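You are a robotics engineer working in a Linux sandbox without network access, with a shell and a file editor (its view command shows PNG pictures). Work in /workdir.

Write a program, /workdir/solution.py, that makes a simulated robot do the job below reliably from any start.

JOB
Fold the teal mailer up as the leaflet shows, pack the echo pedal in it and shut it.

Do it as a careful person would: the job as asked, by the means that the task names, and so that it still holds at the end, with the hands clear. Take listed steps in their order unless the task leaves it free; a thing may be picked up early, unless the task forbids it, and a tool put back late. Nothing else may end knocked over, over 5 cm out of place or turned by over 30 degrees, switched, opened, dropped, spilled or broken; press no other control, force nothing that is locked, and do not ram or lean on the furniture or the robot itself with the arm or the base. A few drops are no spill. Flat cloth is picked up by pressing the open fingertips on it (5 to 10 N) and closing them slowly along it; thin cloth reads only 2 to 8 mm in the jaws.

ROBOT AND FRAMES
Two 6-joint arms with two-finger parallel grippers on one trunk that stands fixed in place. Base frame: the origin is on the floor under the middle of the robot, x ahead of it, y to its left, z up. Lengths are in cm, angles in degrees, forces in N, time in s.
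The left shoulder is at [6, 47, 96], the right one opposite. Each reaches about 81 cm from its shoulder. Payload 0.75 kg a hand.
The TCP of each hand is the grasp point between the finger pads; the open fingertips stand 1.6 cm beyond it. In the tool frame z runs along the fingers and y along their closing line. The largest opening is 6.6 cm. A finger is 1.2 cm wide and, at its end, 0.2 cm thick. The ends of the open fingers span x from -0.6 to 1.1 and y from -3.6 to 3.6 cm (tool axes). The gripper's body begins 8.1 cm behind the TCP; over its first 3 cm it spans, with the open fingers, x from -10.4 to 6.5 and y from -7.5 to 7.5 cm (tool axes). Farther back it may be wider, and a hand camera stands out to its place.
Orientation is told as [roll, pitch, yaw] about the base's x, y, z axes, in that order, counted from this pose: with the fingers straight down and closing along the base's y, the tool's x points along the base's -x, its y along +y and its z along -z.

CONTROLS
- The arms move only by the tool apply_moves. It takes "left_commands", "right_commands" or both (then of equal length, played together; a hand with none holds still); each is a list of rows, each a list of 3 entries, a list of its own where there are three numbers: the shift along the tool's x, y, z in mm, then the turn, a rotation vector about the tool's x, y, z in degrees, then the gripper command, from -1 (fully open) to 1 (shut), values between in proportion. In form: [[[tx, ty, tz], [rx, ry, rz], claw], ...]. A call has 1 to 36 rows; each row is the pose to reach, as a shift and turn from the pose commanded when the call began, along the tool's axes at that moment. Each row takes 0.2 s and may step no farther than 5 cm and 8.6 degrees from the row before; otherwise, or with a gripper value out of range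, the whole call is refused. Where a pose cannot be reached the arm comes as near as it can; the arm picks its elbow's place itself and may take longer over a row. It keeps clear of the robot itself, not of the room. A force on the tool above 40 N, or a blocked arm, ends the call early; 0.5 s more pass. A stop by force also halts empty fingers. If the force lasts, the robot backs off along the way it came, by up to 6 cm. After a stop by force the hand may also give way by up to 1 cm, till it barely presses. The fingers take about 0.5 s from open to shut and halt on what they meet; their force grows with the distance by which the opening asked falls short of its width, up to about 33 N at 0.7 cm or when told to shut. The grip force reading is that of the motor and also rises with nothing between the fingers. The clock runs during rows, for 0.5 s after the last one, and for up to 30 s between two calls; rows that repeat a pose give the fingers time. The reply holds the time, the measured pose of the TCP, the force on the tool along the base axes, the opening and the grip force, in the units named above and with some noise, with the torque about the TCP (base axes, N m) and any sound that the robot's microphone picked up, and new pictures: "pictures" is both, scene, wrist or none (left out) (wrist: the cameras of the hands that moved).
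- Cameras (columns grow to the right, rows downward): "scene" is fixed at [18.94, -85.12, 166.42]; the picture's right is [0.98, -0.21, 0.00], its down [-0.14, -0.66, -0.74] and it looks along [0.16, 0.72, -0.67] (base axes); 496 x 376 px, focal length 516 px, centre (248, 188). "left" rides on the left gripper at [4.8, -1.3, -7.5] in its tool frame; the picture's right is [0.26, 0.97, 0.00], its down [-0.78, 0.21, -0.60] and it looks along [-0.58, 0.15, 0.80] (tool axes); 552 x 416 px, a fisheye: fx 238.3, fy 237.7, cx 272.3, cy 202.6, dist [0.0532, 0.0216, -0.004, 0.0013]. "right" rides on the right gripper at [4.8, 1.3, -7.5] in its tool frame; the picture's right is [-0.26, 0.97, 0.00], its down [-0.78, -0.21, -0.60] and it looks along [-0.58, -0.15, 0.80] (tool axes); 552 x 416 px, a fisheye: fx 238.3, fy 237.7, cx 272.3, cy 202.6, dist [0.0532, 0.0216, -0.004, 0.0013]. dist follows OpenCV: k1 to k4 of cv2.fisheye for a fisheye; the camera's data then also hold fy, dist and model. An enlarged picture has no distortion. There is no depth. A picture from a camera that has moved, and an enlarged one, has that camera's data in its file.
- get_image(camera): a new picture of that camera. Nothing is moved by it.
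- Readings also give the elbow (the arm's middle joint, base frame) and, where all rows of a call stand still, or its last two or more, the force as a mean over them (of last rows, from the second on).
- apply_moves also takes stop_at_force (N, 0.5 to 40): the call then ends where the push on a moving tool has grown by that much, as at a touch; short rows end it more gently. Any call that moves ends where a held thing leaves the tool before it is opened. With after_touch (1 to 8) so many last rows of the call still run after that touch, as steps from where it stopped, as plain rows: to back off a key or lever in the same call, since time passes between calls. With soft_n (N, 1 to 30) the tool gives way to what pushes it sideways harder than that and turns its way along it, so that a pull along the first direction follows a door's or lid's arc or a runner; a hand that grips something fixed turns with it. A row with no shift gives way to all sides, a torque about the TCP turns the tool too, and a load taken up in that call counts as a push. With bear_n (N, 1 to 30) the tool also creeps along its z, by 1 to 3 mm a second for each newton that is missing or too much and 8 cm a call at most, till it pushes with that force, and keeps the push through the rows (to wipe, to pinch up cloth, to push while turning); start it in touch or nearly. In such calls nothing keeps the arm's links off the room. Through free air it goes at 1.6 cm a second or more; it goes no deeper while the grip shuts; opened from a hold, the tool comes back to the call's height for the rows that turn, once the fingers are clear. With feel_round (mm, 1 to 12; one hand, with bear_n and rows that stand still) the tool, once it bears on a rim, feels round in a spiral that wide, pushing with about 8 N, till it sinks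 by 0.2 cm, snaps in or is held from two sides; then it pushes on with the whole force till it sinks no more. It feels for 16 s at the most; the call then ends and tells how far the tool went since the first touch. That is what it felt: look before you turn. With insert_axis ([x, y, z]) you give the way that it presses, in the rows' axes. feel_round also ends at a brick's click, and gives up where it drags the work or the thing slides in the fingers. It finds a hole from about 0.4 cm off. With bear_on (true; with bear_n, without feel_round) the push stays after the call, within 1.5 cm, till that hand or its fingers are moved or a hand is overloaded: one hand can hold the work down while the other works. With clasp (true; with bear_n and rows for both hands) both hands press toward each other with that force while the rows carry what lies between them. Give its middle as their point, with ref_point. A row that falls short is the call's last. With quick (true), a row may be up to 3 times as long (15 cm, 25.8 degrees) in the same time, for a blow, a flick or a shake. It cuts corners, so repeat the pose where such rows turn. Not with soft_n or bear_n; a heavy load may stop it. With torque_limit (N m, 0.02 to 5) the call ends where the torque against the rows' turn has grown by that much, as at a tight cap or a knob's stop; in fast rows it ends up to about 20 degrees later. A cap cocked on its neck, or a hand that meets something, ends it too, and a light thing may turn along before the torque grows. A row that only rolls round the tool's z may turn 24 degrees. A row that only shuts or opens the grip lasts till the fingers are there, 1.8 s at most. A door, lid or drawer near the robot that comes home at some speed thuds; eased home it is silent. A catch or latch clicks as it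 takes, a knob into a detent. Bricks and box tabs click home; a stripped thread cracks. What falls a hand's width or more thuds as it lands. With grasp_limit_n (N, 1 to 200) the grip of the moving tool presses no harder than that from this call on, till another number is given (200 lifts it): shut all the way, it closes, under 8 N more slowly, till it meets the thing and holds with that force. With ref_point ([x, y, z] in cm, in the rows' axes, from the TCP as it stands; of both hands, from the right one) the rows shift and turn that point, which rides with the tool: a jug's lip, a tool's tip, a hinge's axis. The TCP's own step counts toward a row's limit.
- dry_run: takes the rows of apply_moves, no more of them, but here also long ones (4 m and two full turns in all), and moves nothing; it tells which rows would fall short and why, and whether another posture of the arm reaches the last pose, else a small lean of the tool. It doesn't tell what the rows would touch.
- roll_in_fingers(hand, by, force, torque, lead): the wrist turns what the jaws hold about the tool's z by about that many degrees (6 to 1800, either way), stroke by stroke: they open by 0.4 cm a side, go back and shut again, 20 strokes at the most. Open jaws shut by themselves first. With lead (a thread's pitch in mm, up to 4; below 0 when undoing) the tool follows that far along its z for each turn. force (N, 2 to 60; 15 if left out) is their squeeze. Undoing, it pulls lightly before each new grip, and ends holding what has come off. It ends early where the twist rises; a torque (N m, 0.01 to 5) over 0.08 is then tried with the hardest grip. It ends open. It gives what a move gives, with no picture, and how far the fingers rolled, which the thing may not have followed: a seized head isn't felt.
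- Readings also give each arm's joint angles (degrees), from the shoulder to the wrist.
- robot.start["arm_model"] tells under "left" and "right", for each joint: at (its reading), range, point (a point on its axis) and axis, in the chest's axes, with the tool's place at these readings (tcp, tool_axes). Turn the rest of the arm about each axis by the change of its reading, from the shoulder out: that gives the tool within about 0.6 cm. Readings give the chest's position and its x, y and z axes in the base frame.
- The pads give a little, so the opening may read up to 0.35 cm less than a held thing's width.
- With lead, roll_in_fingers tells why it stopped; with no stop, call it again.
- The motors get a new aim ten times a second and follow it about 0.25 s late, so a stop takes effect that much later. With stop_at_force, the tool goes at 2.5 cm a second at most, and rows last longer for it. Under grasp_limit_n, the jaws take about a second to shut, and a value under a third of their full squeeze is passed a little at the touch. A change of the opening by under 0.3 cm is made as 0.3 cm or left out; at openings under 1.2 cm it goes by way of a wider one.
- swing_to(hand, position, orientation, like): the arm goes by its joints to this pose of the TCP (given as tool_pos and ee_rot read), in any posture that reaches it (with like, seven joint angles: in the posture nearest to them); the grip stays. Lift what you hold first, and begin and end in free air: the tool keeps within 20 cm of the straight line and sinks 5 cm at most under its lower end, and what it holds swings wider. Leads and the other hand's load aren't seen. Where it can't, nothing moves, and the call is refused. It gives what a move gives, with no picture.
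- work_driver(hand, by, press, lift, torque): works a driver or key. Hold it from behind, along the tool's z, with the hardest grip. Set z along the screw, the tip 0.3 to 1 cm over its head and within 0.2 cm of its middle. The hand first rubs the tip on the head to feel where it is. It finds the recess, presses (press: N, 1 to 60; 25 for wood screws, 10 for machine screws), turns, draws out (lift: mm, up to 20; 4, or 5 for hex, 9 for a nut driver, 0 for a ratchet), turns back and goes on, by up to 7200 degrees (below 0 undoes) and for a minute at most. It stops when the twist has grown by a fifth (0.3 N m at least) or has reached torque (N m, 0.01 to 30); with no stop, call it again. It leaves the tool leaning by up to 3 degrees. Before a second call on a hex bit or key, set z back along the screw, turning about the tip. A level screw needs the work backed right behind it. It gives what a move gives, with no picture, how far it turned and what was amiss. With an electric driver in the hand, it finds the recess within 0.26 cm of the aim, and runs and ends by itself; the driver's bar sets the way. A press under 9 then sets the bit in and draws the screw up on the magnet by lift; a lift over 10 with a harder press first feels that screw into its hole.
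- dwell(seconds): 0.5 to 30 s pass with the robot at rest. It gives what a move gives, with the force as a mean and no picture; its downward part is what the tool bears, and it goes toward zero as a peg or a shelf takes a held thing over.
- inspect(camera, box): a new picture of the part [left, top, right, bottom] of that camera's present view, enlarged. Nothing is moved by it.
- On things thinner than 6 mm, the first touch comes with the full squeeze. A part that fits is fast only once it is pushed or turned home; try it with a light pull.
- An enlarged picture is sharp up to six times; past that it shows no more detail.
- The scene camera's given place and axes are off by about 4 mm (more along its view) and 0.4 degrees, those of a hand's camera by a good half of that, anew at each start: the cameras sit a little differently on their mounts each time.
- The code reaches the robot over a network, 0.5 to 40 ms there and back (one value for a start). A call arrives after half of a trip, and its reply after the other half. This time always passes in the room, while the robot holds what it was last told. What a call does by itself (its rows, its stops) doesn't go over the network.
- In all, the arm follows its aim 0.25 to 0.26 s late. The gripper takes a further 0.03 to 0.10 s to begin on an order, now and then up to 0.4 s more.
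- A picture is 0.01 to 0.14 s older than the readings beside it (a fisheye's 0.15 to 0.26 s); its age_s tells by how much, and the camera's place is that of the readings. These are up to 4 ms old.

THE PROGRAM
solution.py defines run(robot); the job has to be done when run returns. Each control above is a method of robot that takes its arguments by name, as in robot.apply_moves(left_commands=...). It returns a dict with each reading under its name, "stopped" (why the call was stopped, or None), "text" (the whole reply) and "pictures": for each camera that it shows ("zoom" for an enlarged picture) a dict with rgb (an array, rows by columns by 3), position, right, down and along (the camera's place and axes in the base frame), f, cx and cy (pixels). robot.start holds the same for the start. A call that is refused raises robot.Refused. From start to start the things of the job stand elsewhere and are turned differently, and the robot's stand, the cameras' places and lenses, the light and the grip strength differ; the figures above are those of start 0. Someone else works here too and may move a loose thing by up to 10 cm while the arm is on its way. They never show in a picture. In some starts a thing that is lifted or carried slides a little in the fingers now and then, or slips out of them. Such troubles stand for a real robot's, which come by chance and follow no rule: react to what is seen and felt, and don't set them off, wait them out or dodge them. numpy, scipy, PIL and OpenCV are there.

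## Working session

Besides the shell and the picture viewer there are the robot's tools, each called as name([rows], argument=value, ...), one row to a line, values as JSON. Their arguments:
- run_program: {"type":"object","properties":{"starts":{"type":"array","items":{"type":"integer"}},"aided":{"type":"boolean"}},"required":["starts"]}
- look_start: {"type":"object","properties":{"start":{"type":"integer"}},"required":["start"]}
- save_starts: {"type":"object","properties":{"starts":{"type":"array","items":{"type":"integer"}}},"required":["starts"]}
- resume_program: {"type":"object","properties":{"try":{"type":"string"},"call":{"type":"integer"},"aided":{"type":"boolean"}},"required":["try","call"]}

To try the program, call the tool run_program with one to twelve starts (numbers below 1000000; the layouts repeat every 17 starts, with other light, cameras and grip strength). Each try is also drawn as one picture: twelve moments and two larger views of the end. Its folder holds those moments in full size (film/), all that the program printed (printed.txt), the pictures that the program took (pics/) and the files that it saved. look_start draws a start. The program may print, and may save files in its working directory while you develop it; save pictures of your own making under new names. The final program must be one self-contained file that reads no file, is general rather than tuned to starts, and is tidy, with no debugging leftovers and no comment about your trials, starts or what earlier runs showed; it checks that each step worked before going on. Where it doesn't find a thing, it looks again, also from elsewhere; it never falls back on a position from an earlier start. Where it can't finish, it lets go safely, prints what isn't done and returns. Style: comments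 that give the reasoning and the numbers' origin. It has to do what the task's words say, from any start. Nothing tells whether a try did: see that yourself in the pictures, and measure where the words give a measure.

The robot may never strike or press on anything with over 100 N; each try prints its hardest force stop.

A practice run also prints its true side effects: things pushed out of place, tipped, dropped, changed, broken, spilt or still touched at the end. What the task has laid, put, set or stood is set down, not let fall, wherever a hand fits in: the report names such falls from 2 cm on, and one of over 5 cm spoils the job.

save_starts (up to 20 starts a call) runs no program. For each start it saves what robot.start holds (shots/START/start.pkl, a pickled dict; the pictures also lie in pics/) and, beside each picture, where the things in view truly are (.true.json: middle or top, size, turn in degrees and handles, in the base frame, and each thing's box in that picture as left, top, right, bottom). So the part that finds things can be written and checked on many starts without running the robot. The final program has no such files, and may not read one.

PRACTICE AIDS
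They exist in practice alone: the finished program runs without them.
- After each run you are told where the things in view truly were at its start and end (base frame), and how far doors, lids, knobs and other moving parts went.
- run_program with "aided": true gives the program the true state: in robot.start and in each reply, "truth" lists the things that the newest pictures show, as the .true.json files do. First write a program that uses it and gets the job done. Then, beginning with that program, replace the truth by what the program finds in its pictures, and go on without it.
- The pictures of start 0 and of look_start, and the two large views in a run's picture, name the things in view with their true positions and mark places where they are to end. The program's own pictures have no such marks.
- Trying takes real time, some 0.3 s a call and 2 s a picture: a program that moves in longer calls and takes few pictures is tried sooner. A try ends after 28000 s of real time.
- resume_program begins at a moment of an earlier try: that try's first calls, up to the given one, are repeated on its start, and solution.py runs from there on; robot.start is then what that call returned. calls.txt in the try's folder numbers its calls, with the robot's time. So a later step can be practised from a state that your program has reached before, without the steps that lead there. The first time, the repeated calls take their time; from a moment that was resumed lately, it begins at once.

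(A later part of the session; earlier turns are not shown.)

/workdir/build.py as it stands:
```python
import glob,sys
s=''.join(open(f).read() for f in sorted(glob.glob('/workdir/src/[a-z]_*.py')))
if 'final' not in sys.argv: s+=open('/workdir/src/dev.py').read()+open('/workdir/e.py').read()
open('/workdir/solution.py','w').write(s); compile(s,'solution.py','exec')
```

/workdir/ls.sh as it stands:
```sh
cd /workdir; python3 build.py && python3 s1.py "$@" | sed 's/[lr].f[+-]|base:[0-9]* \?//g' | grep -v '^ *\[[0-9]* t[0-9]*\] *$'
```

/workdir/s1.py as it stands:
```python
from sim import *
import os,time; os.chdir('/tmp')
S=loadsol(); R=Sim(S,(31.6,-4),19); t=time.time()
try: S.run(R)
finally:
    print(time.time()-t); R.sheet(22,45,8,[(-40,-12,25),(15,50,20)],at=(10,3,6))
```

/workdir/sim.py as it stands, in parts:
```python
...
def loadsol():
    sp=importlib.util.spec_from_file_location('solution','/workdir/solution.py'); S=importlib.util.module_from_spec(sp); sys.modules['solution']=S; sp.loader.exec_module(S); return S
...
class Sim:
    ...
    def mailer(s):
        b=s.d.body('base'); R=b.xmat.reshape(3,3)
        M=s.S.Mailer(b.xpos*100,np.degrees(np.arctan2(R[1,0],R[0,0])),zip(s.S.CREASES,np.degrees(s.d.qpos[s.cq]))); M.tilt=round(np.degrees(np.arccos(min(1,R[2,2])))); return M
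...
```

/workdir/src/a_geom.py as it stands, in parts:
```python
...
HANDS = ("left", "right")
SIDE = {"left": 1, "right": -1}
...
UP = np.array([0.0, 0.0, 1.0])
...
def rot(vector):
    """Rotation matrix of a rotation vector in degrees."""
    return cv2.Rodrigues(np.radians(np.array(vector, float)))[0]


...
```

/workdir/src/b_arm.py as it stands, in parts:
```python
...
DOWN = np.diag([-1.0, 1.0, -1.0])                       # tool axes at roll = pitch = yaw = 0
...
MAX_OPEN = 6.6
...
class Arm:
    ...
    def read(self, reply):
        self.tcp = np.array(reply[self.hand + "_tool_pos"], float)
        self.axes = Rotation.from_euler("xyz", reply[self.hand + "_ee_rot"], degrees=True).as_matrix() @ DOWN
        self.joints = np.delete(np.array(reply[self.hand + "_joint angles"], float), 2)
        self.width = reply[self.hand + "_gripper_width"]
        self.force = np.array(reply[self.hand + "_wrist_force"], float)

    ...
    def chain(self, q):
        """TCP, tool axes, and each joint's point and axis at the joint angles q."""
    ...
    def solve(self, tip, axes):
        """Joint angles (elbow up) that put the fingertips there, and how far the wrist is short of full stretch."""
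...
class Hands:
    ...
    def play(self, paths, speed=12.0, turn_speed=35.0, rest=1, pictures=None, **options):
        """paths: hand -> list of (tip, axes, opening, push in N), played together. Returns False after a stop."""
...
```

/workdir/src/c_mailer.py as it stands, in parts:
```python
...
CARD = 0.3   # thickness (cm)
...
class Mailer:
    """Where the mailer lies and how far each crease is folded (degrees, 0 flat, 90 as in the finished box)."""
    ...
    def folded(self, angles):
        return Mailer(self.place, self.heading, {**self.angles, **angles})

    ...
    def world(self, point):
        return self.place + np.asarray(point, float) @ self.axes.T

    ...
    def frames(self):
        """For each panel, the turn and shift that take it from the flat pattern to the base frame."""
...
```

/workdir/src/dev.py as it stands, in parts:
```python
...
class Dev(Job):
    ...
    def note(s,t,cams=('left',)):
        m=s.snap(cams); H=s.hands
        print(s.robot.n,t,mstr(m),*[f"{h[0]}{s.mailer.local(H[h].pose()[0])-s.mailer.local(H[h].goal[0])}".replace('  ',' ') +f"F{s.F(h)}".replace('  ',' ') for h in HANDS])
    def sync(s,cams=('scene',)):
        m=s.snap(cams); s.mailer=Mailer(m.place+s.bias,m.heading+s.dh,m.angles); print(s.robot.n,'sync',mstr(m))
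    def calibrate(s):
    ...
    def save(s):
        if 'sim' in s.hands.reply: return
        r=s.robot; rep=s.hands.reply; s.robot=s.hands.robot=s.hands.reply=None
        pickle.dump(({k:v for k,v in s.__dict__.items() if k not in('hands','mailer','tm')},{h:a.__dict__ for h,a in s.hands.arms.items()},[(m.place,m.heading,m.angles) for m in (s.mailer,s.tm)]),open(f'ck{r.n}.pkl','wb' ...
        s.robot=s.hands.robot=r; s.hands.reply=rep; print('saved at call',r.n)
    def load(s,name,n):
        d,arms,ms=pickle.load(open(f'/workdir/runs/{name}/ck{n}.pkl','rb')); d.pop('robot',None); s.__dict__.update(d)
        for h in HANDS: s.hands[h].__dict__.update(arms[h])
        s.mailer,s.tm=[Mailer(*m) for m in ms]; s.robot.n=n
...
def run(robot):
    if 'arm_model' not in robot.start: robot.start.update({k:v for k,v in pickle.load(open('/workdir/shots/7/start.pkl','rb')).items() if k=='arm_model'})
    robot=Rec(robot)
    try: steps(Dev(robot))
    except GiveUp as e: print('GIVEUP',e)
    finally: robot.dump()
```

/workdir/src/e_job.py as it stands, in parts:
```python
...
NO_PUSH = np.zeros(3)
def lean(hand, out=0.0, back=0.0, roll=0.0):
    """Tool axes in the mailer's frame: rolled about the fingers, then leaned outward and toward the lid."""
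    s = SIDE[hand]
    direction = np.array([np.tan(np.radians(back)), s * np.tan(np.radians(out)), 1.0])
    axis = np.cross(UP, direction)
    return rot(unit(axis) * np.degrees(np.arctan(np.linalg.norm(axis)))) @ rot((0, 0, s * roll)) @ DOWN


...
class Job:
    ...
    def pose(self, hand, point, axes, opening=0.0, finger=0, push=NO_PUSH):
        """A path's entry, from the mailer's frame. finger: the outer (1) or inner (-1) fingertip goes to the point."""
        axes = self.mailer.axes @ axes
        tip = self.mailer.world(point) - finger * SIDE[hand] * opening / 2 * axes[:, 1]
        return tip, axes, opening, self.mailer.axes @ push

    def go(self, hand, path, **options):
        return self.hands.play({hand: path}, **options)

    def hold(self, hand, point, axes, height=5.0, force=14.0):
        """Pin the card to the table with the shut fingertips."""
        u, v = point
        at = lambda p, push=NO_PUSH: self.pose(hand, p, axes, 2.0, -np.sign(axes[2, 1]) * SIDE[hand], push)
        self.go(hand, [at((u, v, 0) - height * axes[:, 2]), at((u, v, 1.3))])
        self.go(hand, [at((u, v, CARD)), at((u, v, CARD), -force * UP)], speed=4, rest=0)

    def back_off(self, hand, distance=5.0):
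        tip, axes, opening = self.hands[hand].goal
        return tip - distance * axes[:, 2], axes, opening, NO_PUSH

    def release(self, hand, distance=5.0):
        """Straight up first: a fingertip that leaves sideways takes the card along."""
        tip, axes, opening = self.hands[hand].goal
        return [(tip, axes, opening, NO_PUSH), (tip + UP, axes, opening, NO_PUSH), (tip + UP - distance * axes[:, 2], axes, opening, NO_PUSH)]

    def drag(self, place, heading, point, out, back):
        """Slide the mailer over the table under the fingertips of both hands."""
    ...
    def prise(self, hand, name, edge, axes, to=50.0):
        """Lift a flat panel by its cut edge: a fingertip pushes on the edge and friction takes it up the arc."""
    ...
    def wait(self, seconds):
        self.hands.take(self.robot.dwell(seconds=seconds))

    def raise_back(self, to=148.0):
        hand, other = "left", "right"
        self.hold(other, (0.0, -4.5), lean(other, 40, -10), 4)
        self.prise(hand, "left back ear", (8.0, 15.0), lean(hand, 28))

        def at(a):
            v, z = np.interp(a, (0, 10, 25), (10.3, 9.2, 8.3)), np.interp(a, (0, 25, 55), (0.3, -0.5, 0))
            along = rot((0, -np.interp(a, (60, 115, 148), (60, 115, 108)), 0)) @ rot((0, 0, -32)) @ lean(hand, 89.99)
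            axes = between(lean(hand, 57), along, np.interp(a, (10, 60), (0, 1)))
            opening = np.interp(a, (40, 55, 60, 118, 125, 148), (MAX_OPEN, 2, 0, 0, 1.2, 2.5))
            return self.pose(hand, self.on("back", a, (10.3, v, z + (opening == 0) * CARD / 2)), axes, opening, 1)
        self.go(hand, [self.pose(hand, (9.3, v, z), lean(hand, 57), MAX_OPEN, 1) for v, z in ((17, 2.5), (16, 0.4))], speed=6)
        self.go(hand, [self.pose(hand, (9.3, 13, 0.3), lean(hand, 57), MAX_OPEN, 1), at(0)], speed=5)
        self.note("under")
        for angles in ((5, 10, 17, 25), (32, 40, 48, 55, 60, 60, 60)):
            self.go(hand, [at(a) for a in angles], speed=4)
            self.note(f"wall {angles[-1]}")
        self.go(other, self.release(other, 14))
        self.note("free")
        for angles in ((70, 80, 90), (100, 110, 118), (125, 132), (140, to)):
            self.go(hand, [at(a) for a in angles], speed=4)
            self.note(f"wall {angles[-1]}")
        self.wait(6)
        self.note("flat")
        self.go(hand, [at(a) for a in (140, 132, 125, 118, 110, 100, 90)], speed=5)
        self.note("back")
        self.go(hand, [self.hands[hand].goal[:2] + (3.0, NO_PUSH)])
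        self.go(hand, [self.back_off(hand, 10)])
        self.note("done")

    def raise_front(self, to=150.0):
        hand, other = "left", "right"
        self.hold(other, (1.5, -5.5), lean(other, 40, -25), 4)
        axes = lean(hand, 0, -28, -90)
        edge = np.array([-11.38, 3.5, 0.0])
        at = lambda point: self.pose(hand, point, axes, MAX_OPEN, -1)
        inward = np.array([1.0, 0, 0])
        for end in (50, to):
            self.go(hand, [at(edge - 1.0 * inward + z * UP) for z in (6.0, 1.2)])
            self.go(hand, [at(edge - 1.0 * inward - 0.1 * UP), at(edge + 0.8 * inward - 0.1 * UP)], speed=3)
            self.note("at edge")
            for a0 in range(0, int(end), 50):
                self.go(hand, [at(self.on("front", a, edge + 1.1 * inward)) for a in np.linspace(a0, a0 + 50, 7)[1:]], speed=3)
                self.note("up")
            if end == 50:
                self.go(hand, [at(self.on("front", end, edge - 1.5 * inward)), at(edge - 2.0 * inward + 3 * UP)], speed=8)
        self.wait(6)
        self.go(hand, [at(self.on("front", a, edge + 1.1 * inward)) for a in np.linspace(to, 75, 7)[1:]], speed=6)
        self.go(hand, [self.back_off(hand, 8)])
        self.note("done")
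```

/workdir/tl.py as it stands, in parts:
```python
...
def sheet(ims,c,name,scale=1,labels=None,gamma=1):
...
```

```bash
cd /workdir && python3 - <<'E'
s=open('src/e_job.py').read()
a=s.index('    def raise_back('); b=s.index('    def raise_front(')
s=s[:a]+'''    def on_ear(self, wall, ear, opening, finger=0, out=0.0):
        """The left hand's pose as it holds the back ear by its faces, at these angles of the wall and the ear."""
        turn, shift = self.mailer.folded({"back": wall, "left back ear": ear}).frames()["left back ear"]
        axes = turn @ rot((0, 0, -30)) @ rot((-90, 0, 0)) @ DOWN
        tip = shift + turn @ (8.9, 12.2, CARD / 2) - out * axes[:, 2] - finger * opening / 2 * axes[:, 1]
        return tip, axes, opening, NO_PUSH

    def raise_back(self, to=150.0):
        hand, other = "left", "right"
        self.hold(other, (0.0, -4.5), lean(other, 40, -10), 4)
        self.prise(hand, "left back ear", (8.3, 15.0), lean(hand, 28))
        tip, axes, _, _ = self.on_ear(0, 42, MAX_OPEN, 1)
        low = lambda v, z: (self.mailer.world((8.9 + 0.6 * (v - 12), v, z)) - MAX_OPEN / 2 * axes[:, 1], axes, MAX_OPEN, NO_PUSH)
        self.go(hand, [low(16.5, 3), low(16, 0.7)], speed=8)
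        self.go(hand, [low(14, 0.7), low(12.2, 1.2), self.on_ear(0, 42, 4.0, 1), self.on_ear(0, 42, 1.0), self.on_ear(0, 42, 0), self.on_ear(0, 42, 0)], speed=5)
        self.note("clamped")
        self.go(other, self.release(other, 14))
        at = lambda a: self.on_ear(a, np.interp(a, (0, 30, 90, 150), (42, 32, 0, -24)), 0)
        for angles in ((10, 20, 30), (45, 60, 75, 90), (105, 120), (130, 140), (to,)):
            self.go(hand, [at(a) for a in angles], speed=6)
            self.note(f"wall {angles[-1]}")
        self.wait(6)
        self.note("flat")
        self.go(hand, [at(a) for a in (135, 120, 105, 90)], speed=6)
        self.note("back")
        self.go(hand, [self.on_ear(90, 0, 3.0), self.on_ear(90, 0, 3.0, out=8)])
        self.note("done")

'''+s[b:]
open('src/e_job.py','w').write(s)
E
sh ls.sh
cat > q1.py <<'E'
from sim import *
S=loadsol(); R=Sim(S); J=S.Job(R); np.set_printoptions(precision=0,suppress=True,linewidth=200)
for x,y,h in ((32.5,1,0),(32.5,1,-15),(32.5,1,-30),(32.5,-5,0),(32.5,-5,-15),(32.5,1,15),(32.5,6,-15)):
    J.mailer=S.Mailer((x,y,74),h); out=[]
    for a in (0,45,90,120,150):
        q,sl=J.hands['left'].solve(*J.on_ear(a,np.interp(a,(0,30,90,150),(42,32,0,-24)),0)[:2]); out.append(f'{q[3:]}{sl:.0f}')
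    print(x,y,h,*out)
E
python3 q1.py
```

```text
   [5 t9] l.f+|left_back_ear:3 l.f-|left_back_ear:3 r.f+|right_back_ear:2 r.f-|right_back_ear:2
   [6 t11] l.f+|left_back_ear:4 l.f-|left_back_ear:4 r.f+|right_back_ear:3 r.f-|right_back_ear:3
   [7 t13] l.f+|left_back_ear:2 l.f-|left_back_ear:1 r.f+|right_back_ear:2 r.f-|right_back_ear:2
7 sync [32.54 1.12 h0.3] 
   [11 t22] l.f+|table:11 l.f+|left_back_ear:5
11 at edge [32.58 1.10 h0.1]  l[0.28 0.72 0.19]F[0 5 0] r[ 0.04 -0.06 0.09]F[ 0 -1 14]
   [12 t25] l.f+|left_back_ear:12
12 up [32.70 0.92 h-1.0] l.be42 l[0.71 0.72 0.41]F[1 6 5] r[ 0.08 -0.08 0.09]F[ 0 -1 14]
   [13 t27] l.f+|left_back_ear:8
13 off [32.70 0.92 h-1.0] l.be19 l[ 0.01 -0.05 0.02]F[0 0 0] r[ 0.08 -0.08 0.09]F[ 0 0 14]
   [15 t33] l.f+|left_back_ear:27 l.f-|left_back_ear:28
15 clamped [32.70 0.92 h-1.0] l.be42 l[ 0.03 -0.2  0.2 ]F[ 0 -1 1] r[ 0.07 -0.08 0.09]F[ 0 0 14]
   [16 t35] l.f+|left_back_ear:28 l.f-|left_back_ear:28
   [17 t38] l.f+|left_back_ear:28 l.f-|left_back_ear:28
17 wall 30 [32.53 0.91 h-0.9 TILT2] front2 back25 lid-8 l.be28 r.be-1 l[ 0.05 -0.01 0.01]F[0 0 0] r[ 0.03 0.07 -0.17]F[0 0 0]
   [18 t41] l.f+|left_back_ear:28 l.f-|left_back_ear:28
18 wall 90 [31.75 1.17 h-2.7 TILT2] front2 back85 lid-1 l.be-1 l[ 0.05 0.02 -0.01]F[0 0 0] r[ 0.03 0.07 -0.17]F[0 0 0]
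   [19 t43] l.f+|left_back_ear:36 l.f-|left_back_ear:37 platform|flap:3 l.rail|lid:1 l.dummy~table=0.6 l.rail~back=0.1 l.rail~lid=-0.0 l LIMIT slack25 q[  30.   40.  120.  110.   50. -170.] l LIMIT slack26 q[ 30.  30. 120. 110.  50. 170.] l LIMIT slack26 q[  30.   30.  120.  110.   50. -180.]
19 wall 120 [43.24 22.67 h-155.6] back36 lid9 l.O8 l.W-1 l.fe12 l.be160 l.wg9 r.fe10 l[ 0.28 -0.42 0.78]F[ 0 -2 6] r[ 0.18 -0.02 -0.15]F[0 0 0]
   [20 t45] l.f+|left_back_ear:34 l.f-|left_back_ear:32 l.rail|lid:1 l.rail|back:1 l.rail~back=-0.0 l.rail~lid=-0.0
20 wall 140 [43.52 22.75 h-157.9] back23 lid5 l.O7 l.W-1 l.fe12 l.be156 l.wg9 r.fe10 l[ 0.14 -0.28 0.45]F[0 0 3] r[ 0.18 -0.02 -0.15]F[0 0 0]
   [21 t46] l.f+|left_back_ear:30 l.f-|left_back_ear:28 l.rail|lid:3 platform|flap:1 l.rail~back=0.0 l.rail~lid=-0.0
21 wall 150.0 [43.44 23.13 h-157.7 TILT2] front-1 back14 lid15 flap16 l.O7 l.W-1 l.fe12 l.be148 l.wg9 r.fe10 l[ 0.09 -0.19 0.27]F[0 0 3] r[ 0.18 -0.02 -0.15]F[0 0 0]
   [22 t46] platform|flap:0 l.rail|lid:2 l.f+|left_back_ear:29 l.f-|left_back_ear:28 l.rail~back=0.6 l.rail~lid=-0.0
22 flat [43.44 23.14 h-157.6 TILT2] front-1 back14 lid15 flap16 l.O7 l.W-1 l.fe12 l.be148 l.wg9 r.fe10 l[ 0.09 -0.19 0.27]F[0 0 3] r[ 0.18 -0.02 -0.15]F[0 0 0]
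   [23 t50] platform|flap:0 l.rail|lid:2 l.f+|left_back_ear:35 l.f-|left_back_ear:34 leaflet|right_inner:0 l.rail~back=0.3 l.rail~lid=-0.0 l.rail~base=0.8 l.dummy~table=0.9 l.dummy~back=0.8 l.dummy~right_wing=0.2 l.dummy~right_back_ear=0.8 l.cam~flap=0.0 l LIMIT slack26 q[  30.   40.  120.  110.   50. -180.] l LIMIT slack26 q[ 30.  40. 120. 110.  50. 170.] l LIMIT slack25 q[  30.   40.  120.  100.   50. -170.]
23 back [57.73 16.19 h165.9 TILT54] front4 back28 lid25 flap5 l.O8 l.fe12 l.be91 l.wg9 r.O2 r.W-3 r.I-2 r.fe12 r.wg4 l[-0.02 0.  -0.01]F[0 0 0] r[ 0.18 -0.02 -0.15]F[0 0 0]
24 done [57.72 16.19 h165.9 TILT54] front4 back28 lid25 flap5 l.O8 l.fe12 l.be91 l.wg9 r.O2 r.W-3 r.I-2 r.fe12 r.wg4 l[ 0.03 -0.06 -0.1 ]F[0 0 0] r[ 0.18 -0.02 -0.15]F[0 0 0]
24 sync [57.72 16.19 h165.9 TILT54] front4 back28 lid25 flap5 l.O8 l.fe12 l.be91 l.wg9 r.O2 r.W-3 r.I-2 r.fe12 r.wg4
21.347129106521606
32.5 1 0 [ 54.  77. -17.]9 [ 81.  50. -84.]20 [ 100.   53. -152.]24 [111.  49. 168.]27 [134.  44. 122.]30
32.5 1 -15 [48. 98. -7.]1 [ 63.  63. -73.]12 [  77.   61. -138.]16 [  85.   55. -176.]19 [102.  46. 139.]23
32.5 1 -30 [ 45. 111.  -8.]-6 [ 53.  80. -65.]5 [  63.   75. -126.]8 [  68.   67. -164.]11 [ 78.  55. 154.]16
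32.5 -5 0 [56. 76. -9.]7 [ 82.  47. -77.]17 [ 104.   48. -148.]21 [116.  44. 172.]23 [140.  38. 125.]26
32.5 -5 -15 [ 51. 100.   2.]-2 [ 64.  61. -65.]9 [  79.   58. -131.]13 [  87.   51. -170.]16 [104.  42. 145.]20
32.5 1 15 [ 68.  62. -25.]17 [ 108.   43. -100.]28 [ 130.   51. -169.]31 [144.  50. 152.]33 [169.  48. 110.]34
32.5 6 -15 [ 45.  96. -15.]3 [ 61.  65. -78.]14 [  74.   64. -142.]18 [ 81.  58. 180.]21 [ 98.  50. 135.]25
```

```bash
cd /workdir && python3 - <<'E'
s=open('src/e_job.py').read()
s=s.replace("axes = turn @ rot((0, 0, -30)) @ rot((-90, 0, 0)) @ DOWN","axes = turn @ rot((0, 0, -40)) @ rot((-90, 0, 0)) @ rot((0, 0, 180)) @ DOWN")
s=s.replace("- out * axes[:, 2] - finger * opening","- out * axes[:, 2] + finger * opening")
s=s.replace("self.on_ear(0, 42,","self.on_ear(0, 46,").replace("(42, 32, 0, -24)","(46, 32, 0, -24)")
s=s.replace("(8.9 + 0.6 * (v - 12), v, z)) - MAX_OPEN","(8.9 + 0.3 * (v - 12), v, z)) + MAX_OPEN")
s=s.replace("self.go(hand, [low(16.5, 3), low(16, 0.7)], speed=8)","self.go(hand, [self.back_off(hand, 5)])\n        self.travel({hand: low(16.5, 6)})\n        self.go(hand, [low(16, 0.7)], speed=8)")
s=s.replace('''    def hold(self''','''    def travel(self, goals, **options):
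        """Through free air: the fingertips go straight, and the wrist turns as its joints would, within their ranges."""
        paths = {}
        for hand, (tip, axes, opening, _) in goals.items():
            arm = self.hands[hand]
            a, b = arm.solve(*arm.goal[:2])[0], arm.solve(tip, axes)[0]
            paths[hand] = [(arm.goal[0] + f * (tip - arm.goal[0]), arm.chain(a + f * (b - a))[1],
                            arm.goal[2] + f * (opening - arm.goal[2]), NO_PUSH) for f in np.linspace(0, 1, 5)[1:]]
        return self.hands.play(paths, speed=20, turn_speed=40, **options)

    def hold(self''')
open('src/e_job.py','w').write(s)
E
sed -i 's/R.sheet(22,45,8/R.sheet(33,52,8/' s1.py; sh ls.sh | tail -n +9
```

```text
   [13 t27] l.f+|left_back_ear:8
13 off [32.70 0.92 h-1.0] l.be19 l[ 0.01 -0.05 0.02]F[0 0 0] r[ 0.08 -0.08 0.09]F[ 0 0 14]
   [15 t34] l LIMIT slack6 q[ 20.  50.  60.  50.  90. 170.]
   [16 t36] l LIMIT slack6 q[ 20.  60.  60.  50.  90. 170.]
   [17 t39] l.f-|left_back_ear:26 l.f+|left_back_ear:28 l LIMIT slack6 q[ 30.  60.  60.  50.  90. 170.] l LIMIT slack5 q[ 30.  60.  60.  50.  90. 180.] l LIMIT slack5 q[ 30.  60.  60.  50.  90. 170.]
17 clamped [32.70 0.92 h-1.0] l.be46 l[ 0.  -0.23 0.17]F[ 0 -1 2] r[ 0.07 -0.07 0.09]F[ 0 0 14]
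   [18 t42] l.f+|left_back_ear:28 l.f-|left_back_ear:28
   [19 t44] l.f+|left_back_ear:29 l.f-|left_back_ear:29
19 wall 30 [32.39 1.08 h-1.4 TILT2] front2 back23 lid-8 l.be29 r.be-1 l[ 0.05 -0.02 0.03]F[0 0 0] r[ 0.03 0.07 -0.17]F[0 0 0]
   [20 t47] l.f+|left_back_ear:28 l.f-|left_back_ear:28
20 wall 90 [31.32 1.55 h-5.5 TILT2] front2 back84 lid-1 l.be2 l[ 0.05 -0.02 0.05]F[0 0 0] r[ 0.03 0.07 -0.17]F[0 0 0]
   [21 t49] l.f+|left_back_ear:29 l.f-|left_back_ear:29 l.cam~left_wing=0.0
21 wall 120 [31.34 1.34 h-3.8 TILT2] front1 back114 lid-8 l.be-12 r.wg-6 l[0.09 0.01 0.03]F[0 0 0] r[ 0.03 0.07 -0.17]F[0 0 0]
   [22 t51] l.f+|left_back_ear:29 l.f-|left_back_ear:29 r.f+|right_wing:1 base|right_back_ear:2 l.cam~left_wing=0.0
22 wall 140 [32.32 0.92 h2.0 TILT2] back136 lid-20 l.O2 l.fe2 l.be-26 r.O-3 r.W-1 r.I-1 r.be-1 r.wg-16 l[0.13 0.05 0.01]F[1 0 1] r[ 0.02 0.07 -0.17]F[-1 0 0]
   [23 t52] base|right_back_ear:44 r.f+|right_wing:1 l.f+|left_back_ear:28 l.f-|left_back_ear:30 right_back_ear|right_outer:1 base|left_back_ear:30 l.cam|left_wing:1 l.cam~left_wing=-0.0
23 wall 150.0 [32.30 0.94 h1.5 TILT2] back144 lid-29 l.O2 l.fe2 l.be-28 l.wg17 r.O-3 r.W-1 r.be-30 r.wg-23 l[ 0.17 -0.01 0.19]F[0 0 2] r[ 0.02 0.07 -0.17]F[-1 -1 1]
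   [24 t53] base|left_back_ear:32 base|right_back_ear:29 l.f+|left_back_ear:28 l.f-|left_back_ear:30 l.cam|left_wing:1 r.f+|right_wing:1 l.cam~left_wing=-0.0
24 flat [32.24 1.01 h1.1 TILT2] back144 lid-30 l.O2 l.fe2 l.be-28 l.wg18 r.O-3 r.W-1 r.be-30 r.wg-24 l[ 0.17 -0.02 0.19]F[0 0 2] r[ 0.02 0.07 -0.18]F[-1 0 0]
   [25 t56] base|left_back_ear:32 base|right_back_ear:27 r.f+|right_wing:1 l.f+|left_back_ear:29 l.f-|left_back_ear:29 l.cam|left_wing:1 l.cam~left_wing=-0.0
25 back [32.32 1.23 h-0.0 TILT1] back89 lid-1 l.O-2 l.be-1 l.wg6 l[-0.04 0.03 -0.05]F[0 0 0] r[ 0.02 0.06 -0.18]F[0 0 0]
   [26 t58] l.f+|left_back_ear:26 l.f-|left_back_ear:26
26 done [32.31 1.23 h-0.0] back84 lid-1 l.be1 l.wg6 l[ 0.03 -0.06 -0.11]F[0 0 0] r[ 0.02 0.06 -0.18]F[0 0 0]
26 sync [32.31 1.23 h-0.0] back84 lid-1 l.be1 l.wg6
27.111857652664185
```

```bash
cd /workdir && python3 - <<'E'
s=open('src/e_job.py').read()
s=s.replace("rot((0, 0, -40)) @ rot((-90","rot((0, 0, -37)) @ rot((-90")
s=s.replace("        self.go(other, self.release(other, 14))\n","        self.go(other, self.release(other, 8))\n        self.park(other)\n")
s=s.replace("self.on_ear(0, 46,","self.on_ear(0, 45,").replace("(46, 32, 0, -24)","(45, 32, 0, -24)")
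s=s.replace("turn @ (8.9, 12.2, CARD / 2)","turn @ (9.0, 12.4, CARD / 2)")
s=s.replace('''    def hold(self''','''    def park(self, *hands):
        self.travel({hand: self.pose(hand, (0, SIDE[hand] * 24, 16), lean(hand, 35, 0, -20), MAX_OPEN) for hand in hands})

    def hold(self''')
s=s.replace('''self.note(f"wall {angles[-1]}")
        self.wait(6)
        self.note("flat")''','''self.note(f"wall {angles[-1]}", ("right",))
        self.wait(6)
        self.note("flat", ("right", "left"))''')
open('src/e_job.py','w').write(s)
E
sh ls.sh | tail -n +12 | cut -c1-220
```

```text
   [16 t36] l LIMIT slack7 q[ 20.  50.  70.  50.  90. 170.]
   [17 t39] l.f-|left_back_ear:27 l.f+|left_back_ear:28 l LIMIT slack6 q[ 30.  60.  60.  50.  90. 170.] l LIMIT slack7 q[ 30.  60.  70.  50.  80. 170.] l LIMIT slack7 q[ 20.  60.  70.  50.  90. 170.]
17 clamped [32.70 0.92 h-1.0] l.be45 l[ 0.01 -0.22 0.19]F[ 1 -2 2] r[ 0.07 -0.07 0.09]F[ 0 0 14]
   [18 t41] l.f+|left_back_ear:28 l.f-|left_back_ear:28
   [19 t44] l.f+|left_back_ear:27 l.f-|left_back_ear:28
   [20 t46] l.f+|left_back_ear:28 l.f-|left_back_ear:28
20 wall 30 [32.56 0.92 h-0.6 TILT2] front2 back24 lid-8 l.be28 r.be-1 l[ 0.05 -0.01 0.02]F[0 0 0] r[-0.03 0.06 -0.18]F[0 0 0]
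   [21 t49] l.f+|left_back_ear:28 l.f-|left_back_ear:28
21 wall 90 [31.53 1.33 h-4.1 TILT2] front2 back84 lid-2 l[ 0.06 -0.01 0.04]F[0 0 0] r[-0.03 0.06 -0.18]F[0 0 0]
   [22 t51] l.f+|left_back_ear:28 l.f-|left_back_ear:28
22 wall 120 [31.14 1.34 h-4.7 TILT2] front2 back114 lid3 l.be-11 l[ 0.08 -0.02 0.05]F[0 0 0] r[-0.03 0.06 -0.18]F[0 0 0]
   [23 t53] l.f+|left_back_ear:28 l.f-|left_back_ear:29
23 wall 140 [30.71 1.43 h-5.8 TILT1] front1 back134 lid5 l.be-20 l[ 0.09 -0.01 0.03]F[0 0 1] r[-0.03 0.06 -0.18]F[0 0 0]
   [24 t54] l.f+|left_back_ear:29 l.f-|left_back_ear:30 right_back_ear|right_outer:1 base|right_back_ear:27 base|left_back_ear:15 l.cam~left_wing=0.0
24 wall 150.0 [29.14 2.07 h-13.3 TILT1] front1 back140 lid7 l.be-20 r.be-6 l[ 0.07 -0.12 0.17]F[0 0 1] r[-0.03 0.06 -0.18]F[0 0 0]
   [25 t55] base|left_back_ear:9 base|right_back_ear:16 l.f+|left_back_ear:28 l.f-|left_back_ear:29 right_back_ear|right_outer:0 l.cam|left_wing:0 l.cam~left_wing=-0.0
25 flat [28.97 2.19 h-14.3 TILT1] front1 back140 lid9 l.be-19 l.wg3 r.be-6 l[ 0.07 -0.12 0.17]F[0 0 1] r[-0.03 0.06 -0.18]F[0 0 0]
   [26 t58] base|left_back_ear:8 base|right_back_ear:12 l.f+|left_back_ear:30 l.f-|left_back_ear:30 l.cam~left_wing=-0.0
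26 back [29.31 3.54 h-19.1 TILT1] back87 lid1 l.O-2 l.be15 r.O1 r.fe1 l[-0.04 0.03 -0.05]F[0 0 0] r[-0.03 0.06 -0.18]F[0 0 0]
   [27 t60] l.f+|left_back_ear:27 l.f-|left_back_ear:27
27 done [29.29 3.54 h-19.0] back81 l.be7 l[ 0.03 -0.06 -0.11]F[0 0 0] r[-0.03 0.06 -0.18]F[0 0 0]
27 sync [29.29 3.54 h-19.0] back81 l.be7
17.440950632095337
```

resume_program(try="011_start10", call=9, aided=true)

```text
start 10: the program ran to its end; ended at 86 s after 40 calls; force stops 0; side effects: none; picture: runs/021_start10/film.png
truly, at the start (base frame, cm): teal mailer middle [31.6, -4.0, 74.1], turned -71.0 degrees; echo pedal middle [60.5, -25.0, 76.1], turned 32.0 degrees; teal mailer inside top [32.0, -3.9, 74.3], turned -71.0 degrees; teal mailer left back ear middle [35.7, 10.2, 74.1], turned to 0.0 degrees (shut 90.0, open 0.0); teal mailer left outer wall middle [27.5, 7.9, 74.1], turned to -0.0 degrees (shut 90.0, open 0.0); teal mailer left wall top middle [26.5, 10.8, 74.1], turned to 0.0 degrees (shut 90.0, open 0.0); teal mailer left inner wall middle [25.5, 13.7, 74.1], turned to 0.0 degrees (shut 90.0, open 0.0); teal mailer left lid wing middle [44.4, 11.8, 74.1], turned to 0.0 degrees (shut 90.0, open 0.0); teal mailer back wall middle [39.8, -1.2, 74.1], turned to -0.0 degrees (shut 90.0, open 0.0); teal mailer lid middle [47.8, 1.6, 74.1], turned to -0.0 degrees (shut 90.0, open 0.0); teal mailer left front ear middle [19.6, 4.7, 74.1], turned to -0.0 degrees (shut 90.0, open 0.0); teal mailer right inner wall middle [37.7, -21.7, 74.1], turned to 0.0 degrees (shut 90.0, open 0.0); teal mailer right wall top middle [36.7, -18.8, 74.1], turned to 0.0 degrees (shut 90.0, open 0.0); teal mailer front wall middle [23.4, -6.8, 74.1], turned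 to 0.0 degrees (shut 90.0, open 0.0); teal mailer right outer wall middle [35.7, -15.9, 74.1], turned to -0.0 degrees (shut 90.0, open 0.0); teal mailer right front ear middle [27.5, -18.2, 74.1], turned to -0.0 degrees (shut 90.0, open 0.0)
truly, at the end (base frame, cm): teal mailer middle [31.4, 0.7, 74.1], turned -93.0 degrees; echo pedal middle [60.5, -25.0, 76.1], turned 32.0 degrees; teal mailer inside top [31.8, 0.6, 74.3], turned -93.0 degrees; teal mailer left inner wall middle [32.4, 19.3, 74.3], turned to 0.2 degrees (shut 90.0, open 0.0); teal mailer left back ear middle [38.1, 12.4, 76.8], turned to 3.7 degrees (shut 90.0, open 0.0); teal mailer left lid wing middle [39.2, 11.0, 85.5], turned to 0.1 degrees (shut 90.0, open 0.0); teal mailer left wall top middle [32.2, 16.3, 74.2], turned to 0.3 degrees (shut 90.0, open 0.0); teal mailer left outer wall middle [32.0, 13.2, 74.2], turned to 0.8 degrees (shut 90.0, open 0.0); teal mailer right lid wing middle [38.1, -10.4, 85.5], turned to 0.1 degrees (shut 90.0, open 0.0); teal mailer left front ear middle [23.5, 13.2, 74.3], turned to 1.3 degrees (shut 90.0, open 0.0); teal mailer right inner wall middle [30.4, -18.0, 74.2], turned to -0.1 degrees (shut 90.0, open 0.0); teal mailer right back ear middle [37.2, -11.8, 76.7], turned to -4.4 degrees (shut 90.0, open 0.0); teal mailer right wall top middle [30.6, -15.0, 74.2], turned to -0.1 degrees (shut 90.0, open 0.0); teal mailer lid middle [38.7, 0.3, 85.3], turned to -0.2 degrees (shut 90.0, open 0.0); teal mailer right outer wall middle [30.7, -11.9, 74.2], turned to 0.2 degrees (shut 90.0, open 0.0); teal mailer back wall middle [37.6, 0.3, 76.9], turned to 83.0 degrees (shut 90.0, open 0.0)
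truly, parts that move: teal mailer left back ear turns from 90 (shut) to 0 (open) degrees: 0 at the start, -22.5 to 44.4 on the way, 3.7 at the end; teal mailer left outer wall turns from 90 (shut) to 0 (open) degrees: -0 at the start, -0 to 1.5 on the way, 0.8 at the end; teal mailer left wall top turns from 90 (shut) to 0 (open) degrees: 0 at the start, 0 to 0.3 on the way, 0.3 at the end; teal mailer left inner wall turns from 90 (shut) to 0 (open) degrees: 0 at the start, 0 to 0.2 on the way, 0.2 at the end; teal mailer left lid wing turns from 90 (shut) to 0 (open) degrees: 0 at the start, 0 to 0.1 on the way, 0.1 at the end; teal mailer back wall turns from 90 (shut) to 0 (open) degrees: -0 at the start, -0 to 143.4 on the way, 83 at the end; teal mailer lid turns from 90 (shut) to 0 (open) degrees: -0 at the start, -0.2 to -0 on the way, -0.2 at the end; teal mailer left front ear turns from 90 (shut) to 0 (open) degrees: -0 at the start, -0 to 1.5 on the way, 1.3 at the end
15 sync [32.41 0.38 h2.4] 
saved at call 15
20 at edge [32.52 0.39 h1.9]  l[0.31 0.57 0.19]F[-2 10 4] r[ 0.09 -0.05 0.18]F[-2 -2 17]
22 up [32.68 0.31 h0.9] l.be42 l[0.65 0.69 0.37]F[-2 10 7] r[ 0.14 -0.12 0.21]F[-2 -3 16]
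24 off [32.67 0.31 h0.9] l.be16 l[-0.07 0.06 -0.09]F[ 1 -2 -1] r[ 0.14 -0.11 0.21]F[ 0 0 14]
29 clamped [32.68 0.31 h0.9] l.be44 l[-0.  -0.07 0.16]F[ 4 -3 0] r[ 0.13 -0.11 0.22]F[-1 -1 14]
33 wall 30 [32.77 0.28 h1.9 TILT1] front1 back26 l.be32 l[ 0.09 -0.01 0.04]F[-1 0 1] r[-0.18 0.  0.03]F[-4 0 -2]
35 wall 90 [31.93 0.43 h-0.7 TILT4] front3 back85 l.be4 l[0.31 0.  0.31]F[ 2 -1 1] r[-0.14 0.01 0.08]F[-1 0 -2]
37 wall 120 [31.62 0.25 h1.1 TILT2] front2 back117 l.be-11 l[0.02 0.05 0.1 ]F[-2 2 0] r[-0.12 0.01 0.09]F[-1 0 -1]
39 wall 140 [31.60 0.20 h1.9 TILT2] front2 back137 l.be-19 r.be-2 l[0.06 0.07 0.1 ]F[-1 0 0] r[-0.11 0.01 0.1 ]F[ 0 1 -1]
41 wall 150.0 [31.62 0.09 h1.3 TILT3] front3 back142 l.be-21 r.be-10 l[ 0.37 -0.03 0.44]F[1 0 3] r[-0.1  0.01 0.11]F[ 0 0 -1]
44 flat [31.48 0.10 h0.8 TILT3] front3 back143 l.be-22 r.be-16 l[ 0.3 -0.1  0.46]F[1 0 1] r[-0.08 0.01 0.13]F[0 0 0]
46 back [31.30 0.74 h-2.7 TILT4] front3? back88 l.O2 l.fe2 l.be6 r.be-4 l[-0.05 0.09 -0.07]F[-2 0 -1] r[-0.08 0.01 0.14]F[-1 0 -1]
48 done [31.38 0.65 h-3.0] front3? back83 l.O1 l.fe1 l.be4 r.be-4 l[-0.11 0.11 -0.12]F[-1 -1 0] r[-0.08 -0.02 0.14]F[0 0 0]
49 sync [31.38 0.65 h-3.0] front3? back83 l.O1 l.fe1 l.be4 r.be-4
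saved at call 49
```

View /workdir/runs/021_start10/film.png

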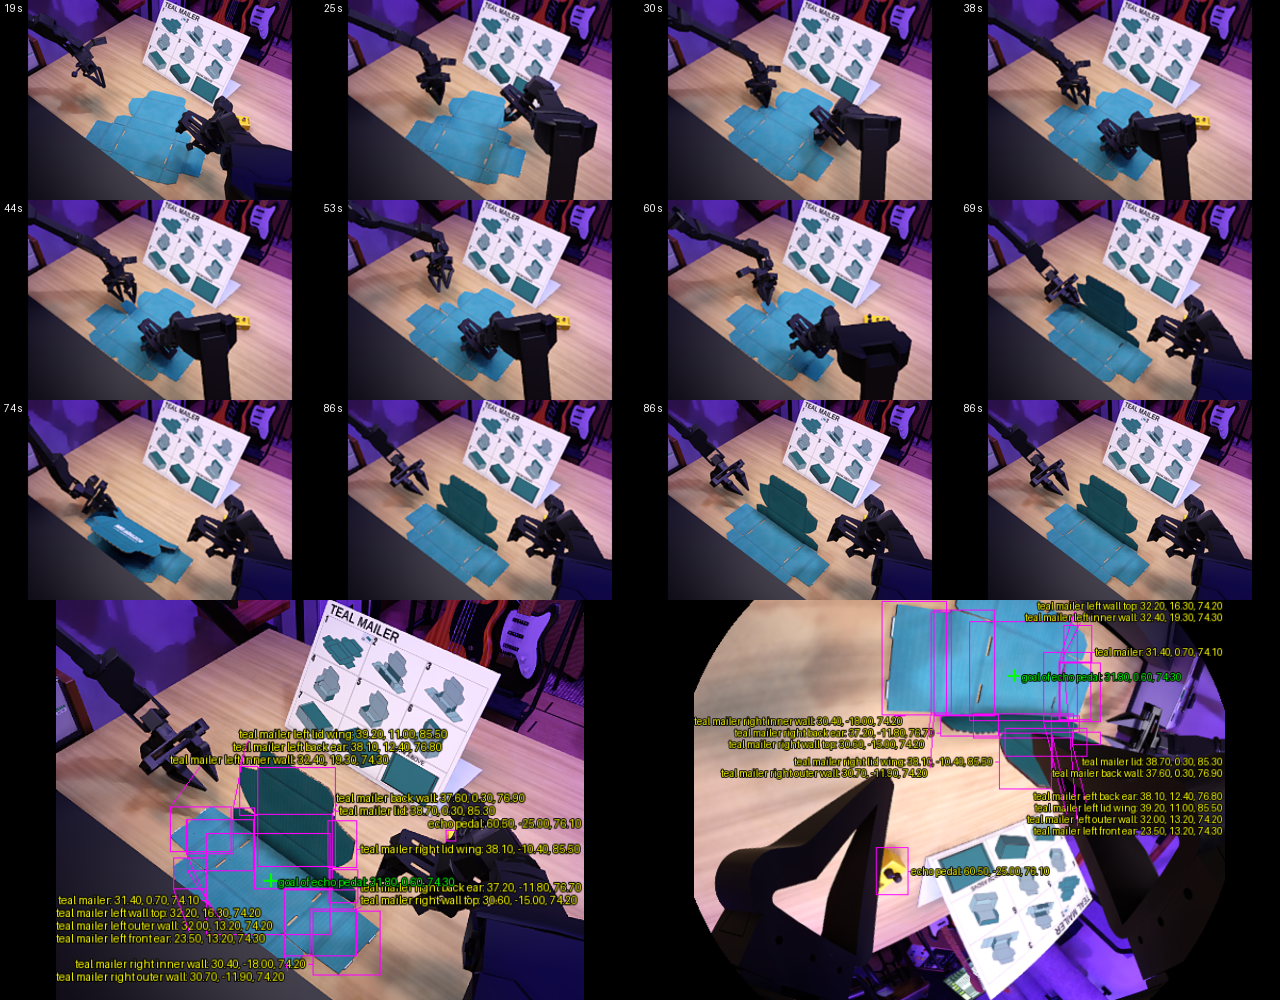

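```bash
cd /workdir && python3 - <<'E'
from tl import *
fs=sorted(glob.glob('runs/021_start10/pics/*.png')); print([f.split('/')[-1] for f in fs])
sheet([fs[i] for i in (-12,-9,-5,-4,-2,-1)],3,'m1.png',.85)
E
```

```text
['014_left.png', '014_right.png', '022_scene.png', '028_left.png', '031_left.png', '033_left.png', '039_left.png', '044_right.png', '047_right.png', '049_right.png', '051_right.png', '054_right.png', '057_right.png', '058_left.png', '060_left.png', '063_left.png', '064_scene.png']
```

View /workdir/m1.png

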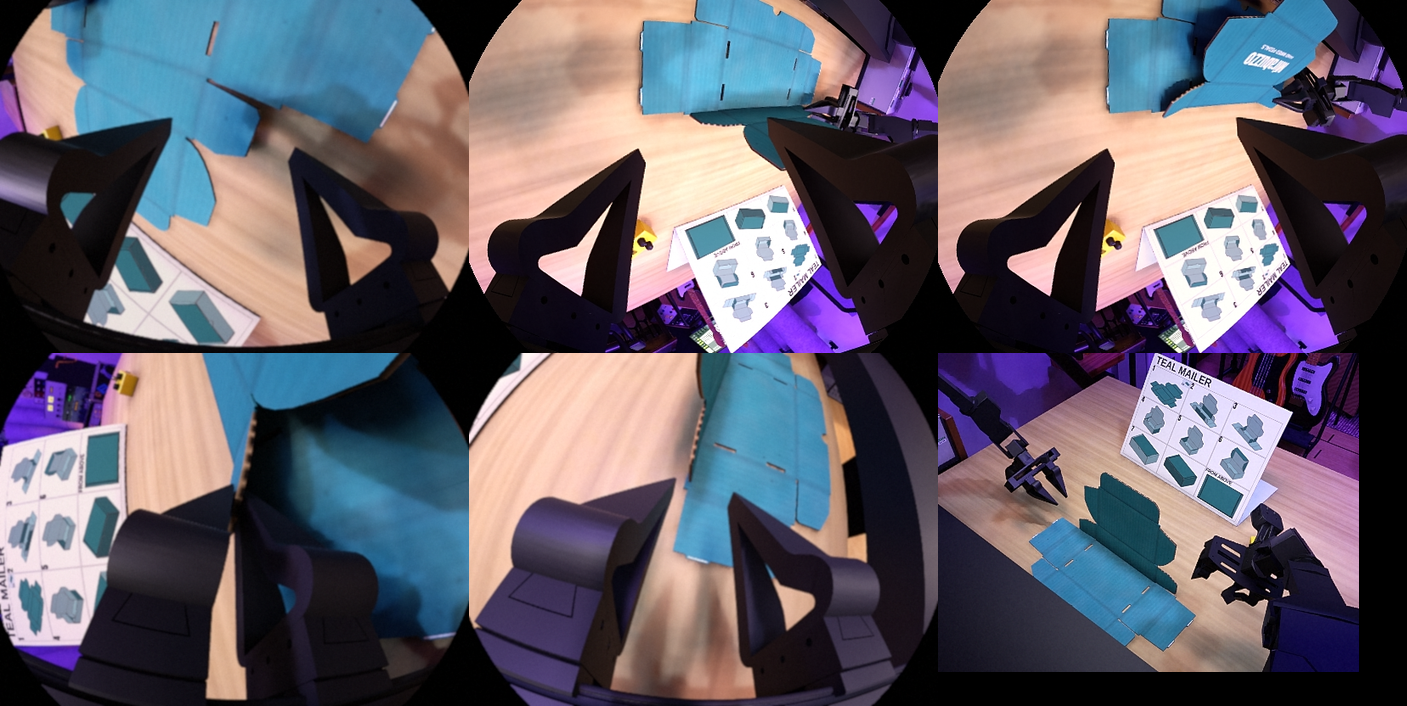

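```bash
cd /workdir && cat > s1.py <<'E'
from sim import *
import os,time; os.chdir('/tmp')
S=loadsol(); R=Sim(S,**S.SIM); t=time.time()
try: S.run(R)
finally:
    if len(sys.argv)>2: R.sheet(float(sys.argv[1]),float(sys.argv[2]),8,getattr(S,'EYES',[(-40,-12,25),(5,50,25)]),at=getattr(S,'AT',(0,3,6)))
E
cat > e.py <<'E'
SIM=dict(place=(31.4,.65),heading=-3,angles={'back':83,'left back ear':4})
def steps(J):
    if 'sim' in J.hands.reply: J.calibrate(); J.park(*HANDS)
    else: J.load('021_start10',49)
    J.drag((43,1),0,(0,13),30,0); J.sync(); J.save()
    J.park(*HANDS)
    J.raise_front(); J.sync(); J.save()
E
python3 - <<'E'
s=open('src/e_job.py').read()
s=s.replace('''        for end in (50, to):
''','''        self.travel({hand: at(edge + 8 * UP)})
        for end in (50, to):
''')
s=s.replace("self.hold(other, (1.5, -5.5), lean(other, 40, -25), 4)","self.hold(other, (1.5, -6.0), lean(other, 42, 0, 90), 4)")
s=s.replace("at = lambda p, push=NO_PUSH: self.pose(hand, p, axes, 2.0, -np.sign(axes[2, 1]) * SIDE[hand], push)\n        self.go(hand, [at((u, v, 0) - height * axes[:, 2]), at((u, v, 1.3))])","at = lambda p, push=NO_PUSH: self.pose(hand, p, axes, 2.0, -np.sign(round(axes[2, 1], 1)) * SIDE[hand], push)\n        self.travel({hand: at((u, v, 1.3) - height * axes[:, 2])})\n        self.go(hand, [at((u, v, 1.3))])")
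open('src/e_job.py','w').write(s)
E
sh ls.sh 22 42 | cut -c1-220
```

```text
   [6 t10] l.f+|left_outer:1 l.f-|left_outer:1 r.f+|right_outer:1 r.f-|right_outer:1
   [7 t15] l.f+|left_outer:3 l.f-|left_outer:3 r.f+|right_outer:3 r.f-|right_outer:3
   [8 t17] l.f+|left_outer:1 l.f-|left_outer:1 r.f+|right_outer:0 r.f-|right_outer:1
8 sync [42.65 0.98 h-0.3] back81 lid-1 l.be4
   [10 t23]  r.rail~right_wing=0.0
   [11 t24]  r.rail~right_wing=-0.0
   [12 t26] r.rail~right_wing=-0.0
   [13 t29] r.rail~right_wing=0.0
   [14 t30] r.rail~right_wing=0.0
   [15 t33] l.f-|table:11 l.f-|front:6 r.rail~right_wing=0.0
15 at edge [42.60 2.35 h1.0] back81 lid-1 l.be4 l[-0.89 -0.2  0.18]F[-6 2 0] r[ 0.11 -0.03 0.32]F[ 2 0 15]
   [16 t36] l.f-|front:10 r.rail~right_wing=0.0
16 up [43.29 2.25 h-1.7] front39 back80 lid-2 l.be4 l[-0.65 -0.23 0.14]F[-5 2 3] r[ 0.35 -0.19 0.31]F[ 2 -1 19]
   [17 t38] l.f-|front:6 r.rail~right_wing=0.0
   [18 t40] r.rail~right_wing=0.0
   [19 t42] l.f-|table:10 r.rail~right_wing=0.0
19 at edge [43.26 2.29 h-1.8] front17 back81 lid-1 l.be4 l[-0.15 -0.  0.21]F[0 0 0] r[ 0.28 -0.11 0.31]F[ 0 -1 19]
   [20 t45] l.f-|front:1 r.rail~right_wing=0.0
20 up [43.27 2.31 h-1.9] front44 back80 lid-2 l.be4 l[-0.17 -0.08 0. ]F[-1 0 0] r[ 0.25 -0.08 0.31]F[ 1 -2 22]
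   [21 t48] l.f-|front:2 r.rail|right_wing:0 r.rail~right_wing=-0.0
21 up [43.40 2.36 h-2.7] front85 back82 lid-1 l.be4 r.wg-1 l[-0.29 -0.12 -0.16]F[-2 1 1] r[ 0.23 -0.04 0.31]F[ 2 0 18]
   [22 t52] l.f-|front:4 r.rail|right_wing:1 right_front_ear|right_outer:1 left_front_ear|left_outer:1 base|left_front_ear:3 base|right_front_ear:3 r.rail~right_wing=-0.0
22 up [43.55 2.41 h-3.6] front137 back84 l.fe-2 l.be4 r.fe-2 r.wg-2 l[-0.11 -0.25 0.32]F[-1 1 4] r[ 0.22 -0.03 0.31]F[ 1 -1 20]
   [23 t52] base|left_front_ear:2 base|right_front_ear:2 l.f-|front:3 left_front_ear|left_outer:0 right_front_ear|right_outer:0 r.rail|right_wing:1 r.rail~right_wing=-0.0
   [24 t54] base|left_front_ear:2 base|right_front_ear:2 l.f-|front:3 left_front_ear|left_outer:0 right_front_ear|right_outer:0 r.rail|right_wing:2 r.rail~right_wing=-0.0
   [25 t56] r.rail|right_wing:1 r.rail~right_wing=-0.0
25 done [43.59 2.44 h-3.7] front81 back83 l.be4 r.wg1 l[ 0.06 -0.03 -0.02]F[0 0 0] r[ 0.21 -0.01 0.31]F[ 0 -1 19]
25 sync [43.59 2.44 h-3.7] front81 back83 l.be4 r.wg1
```

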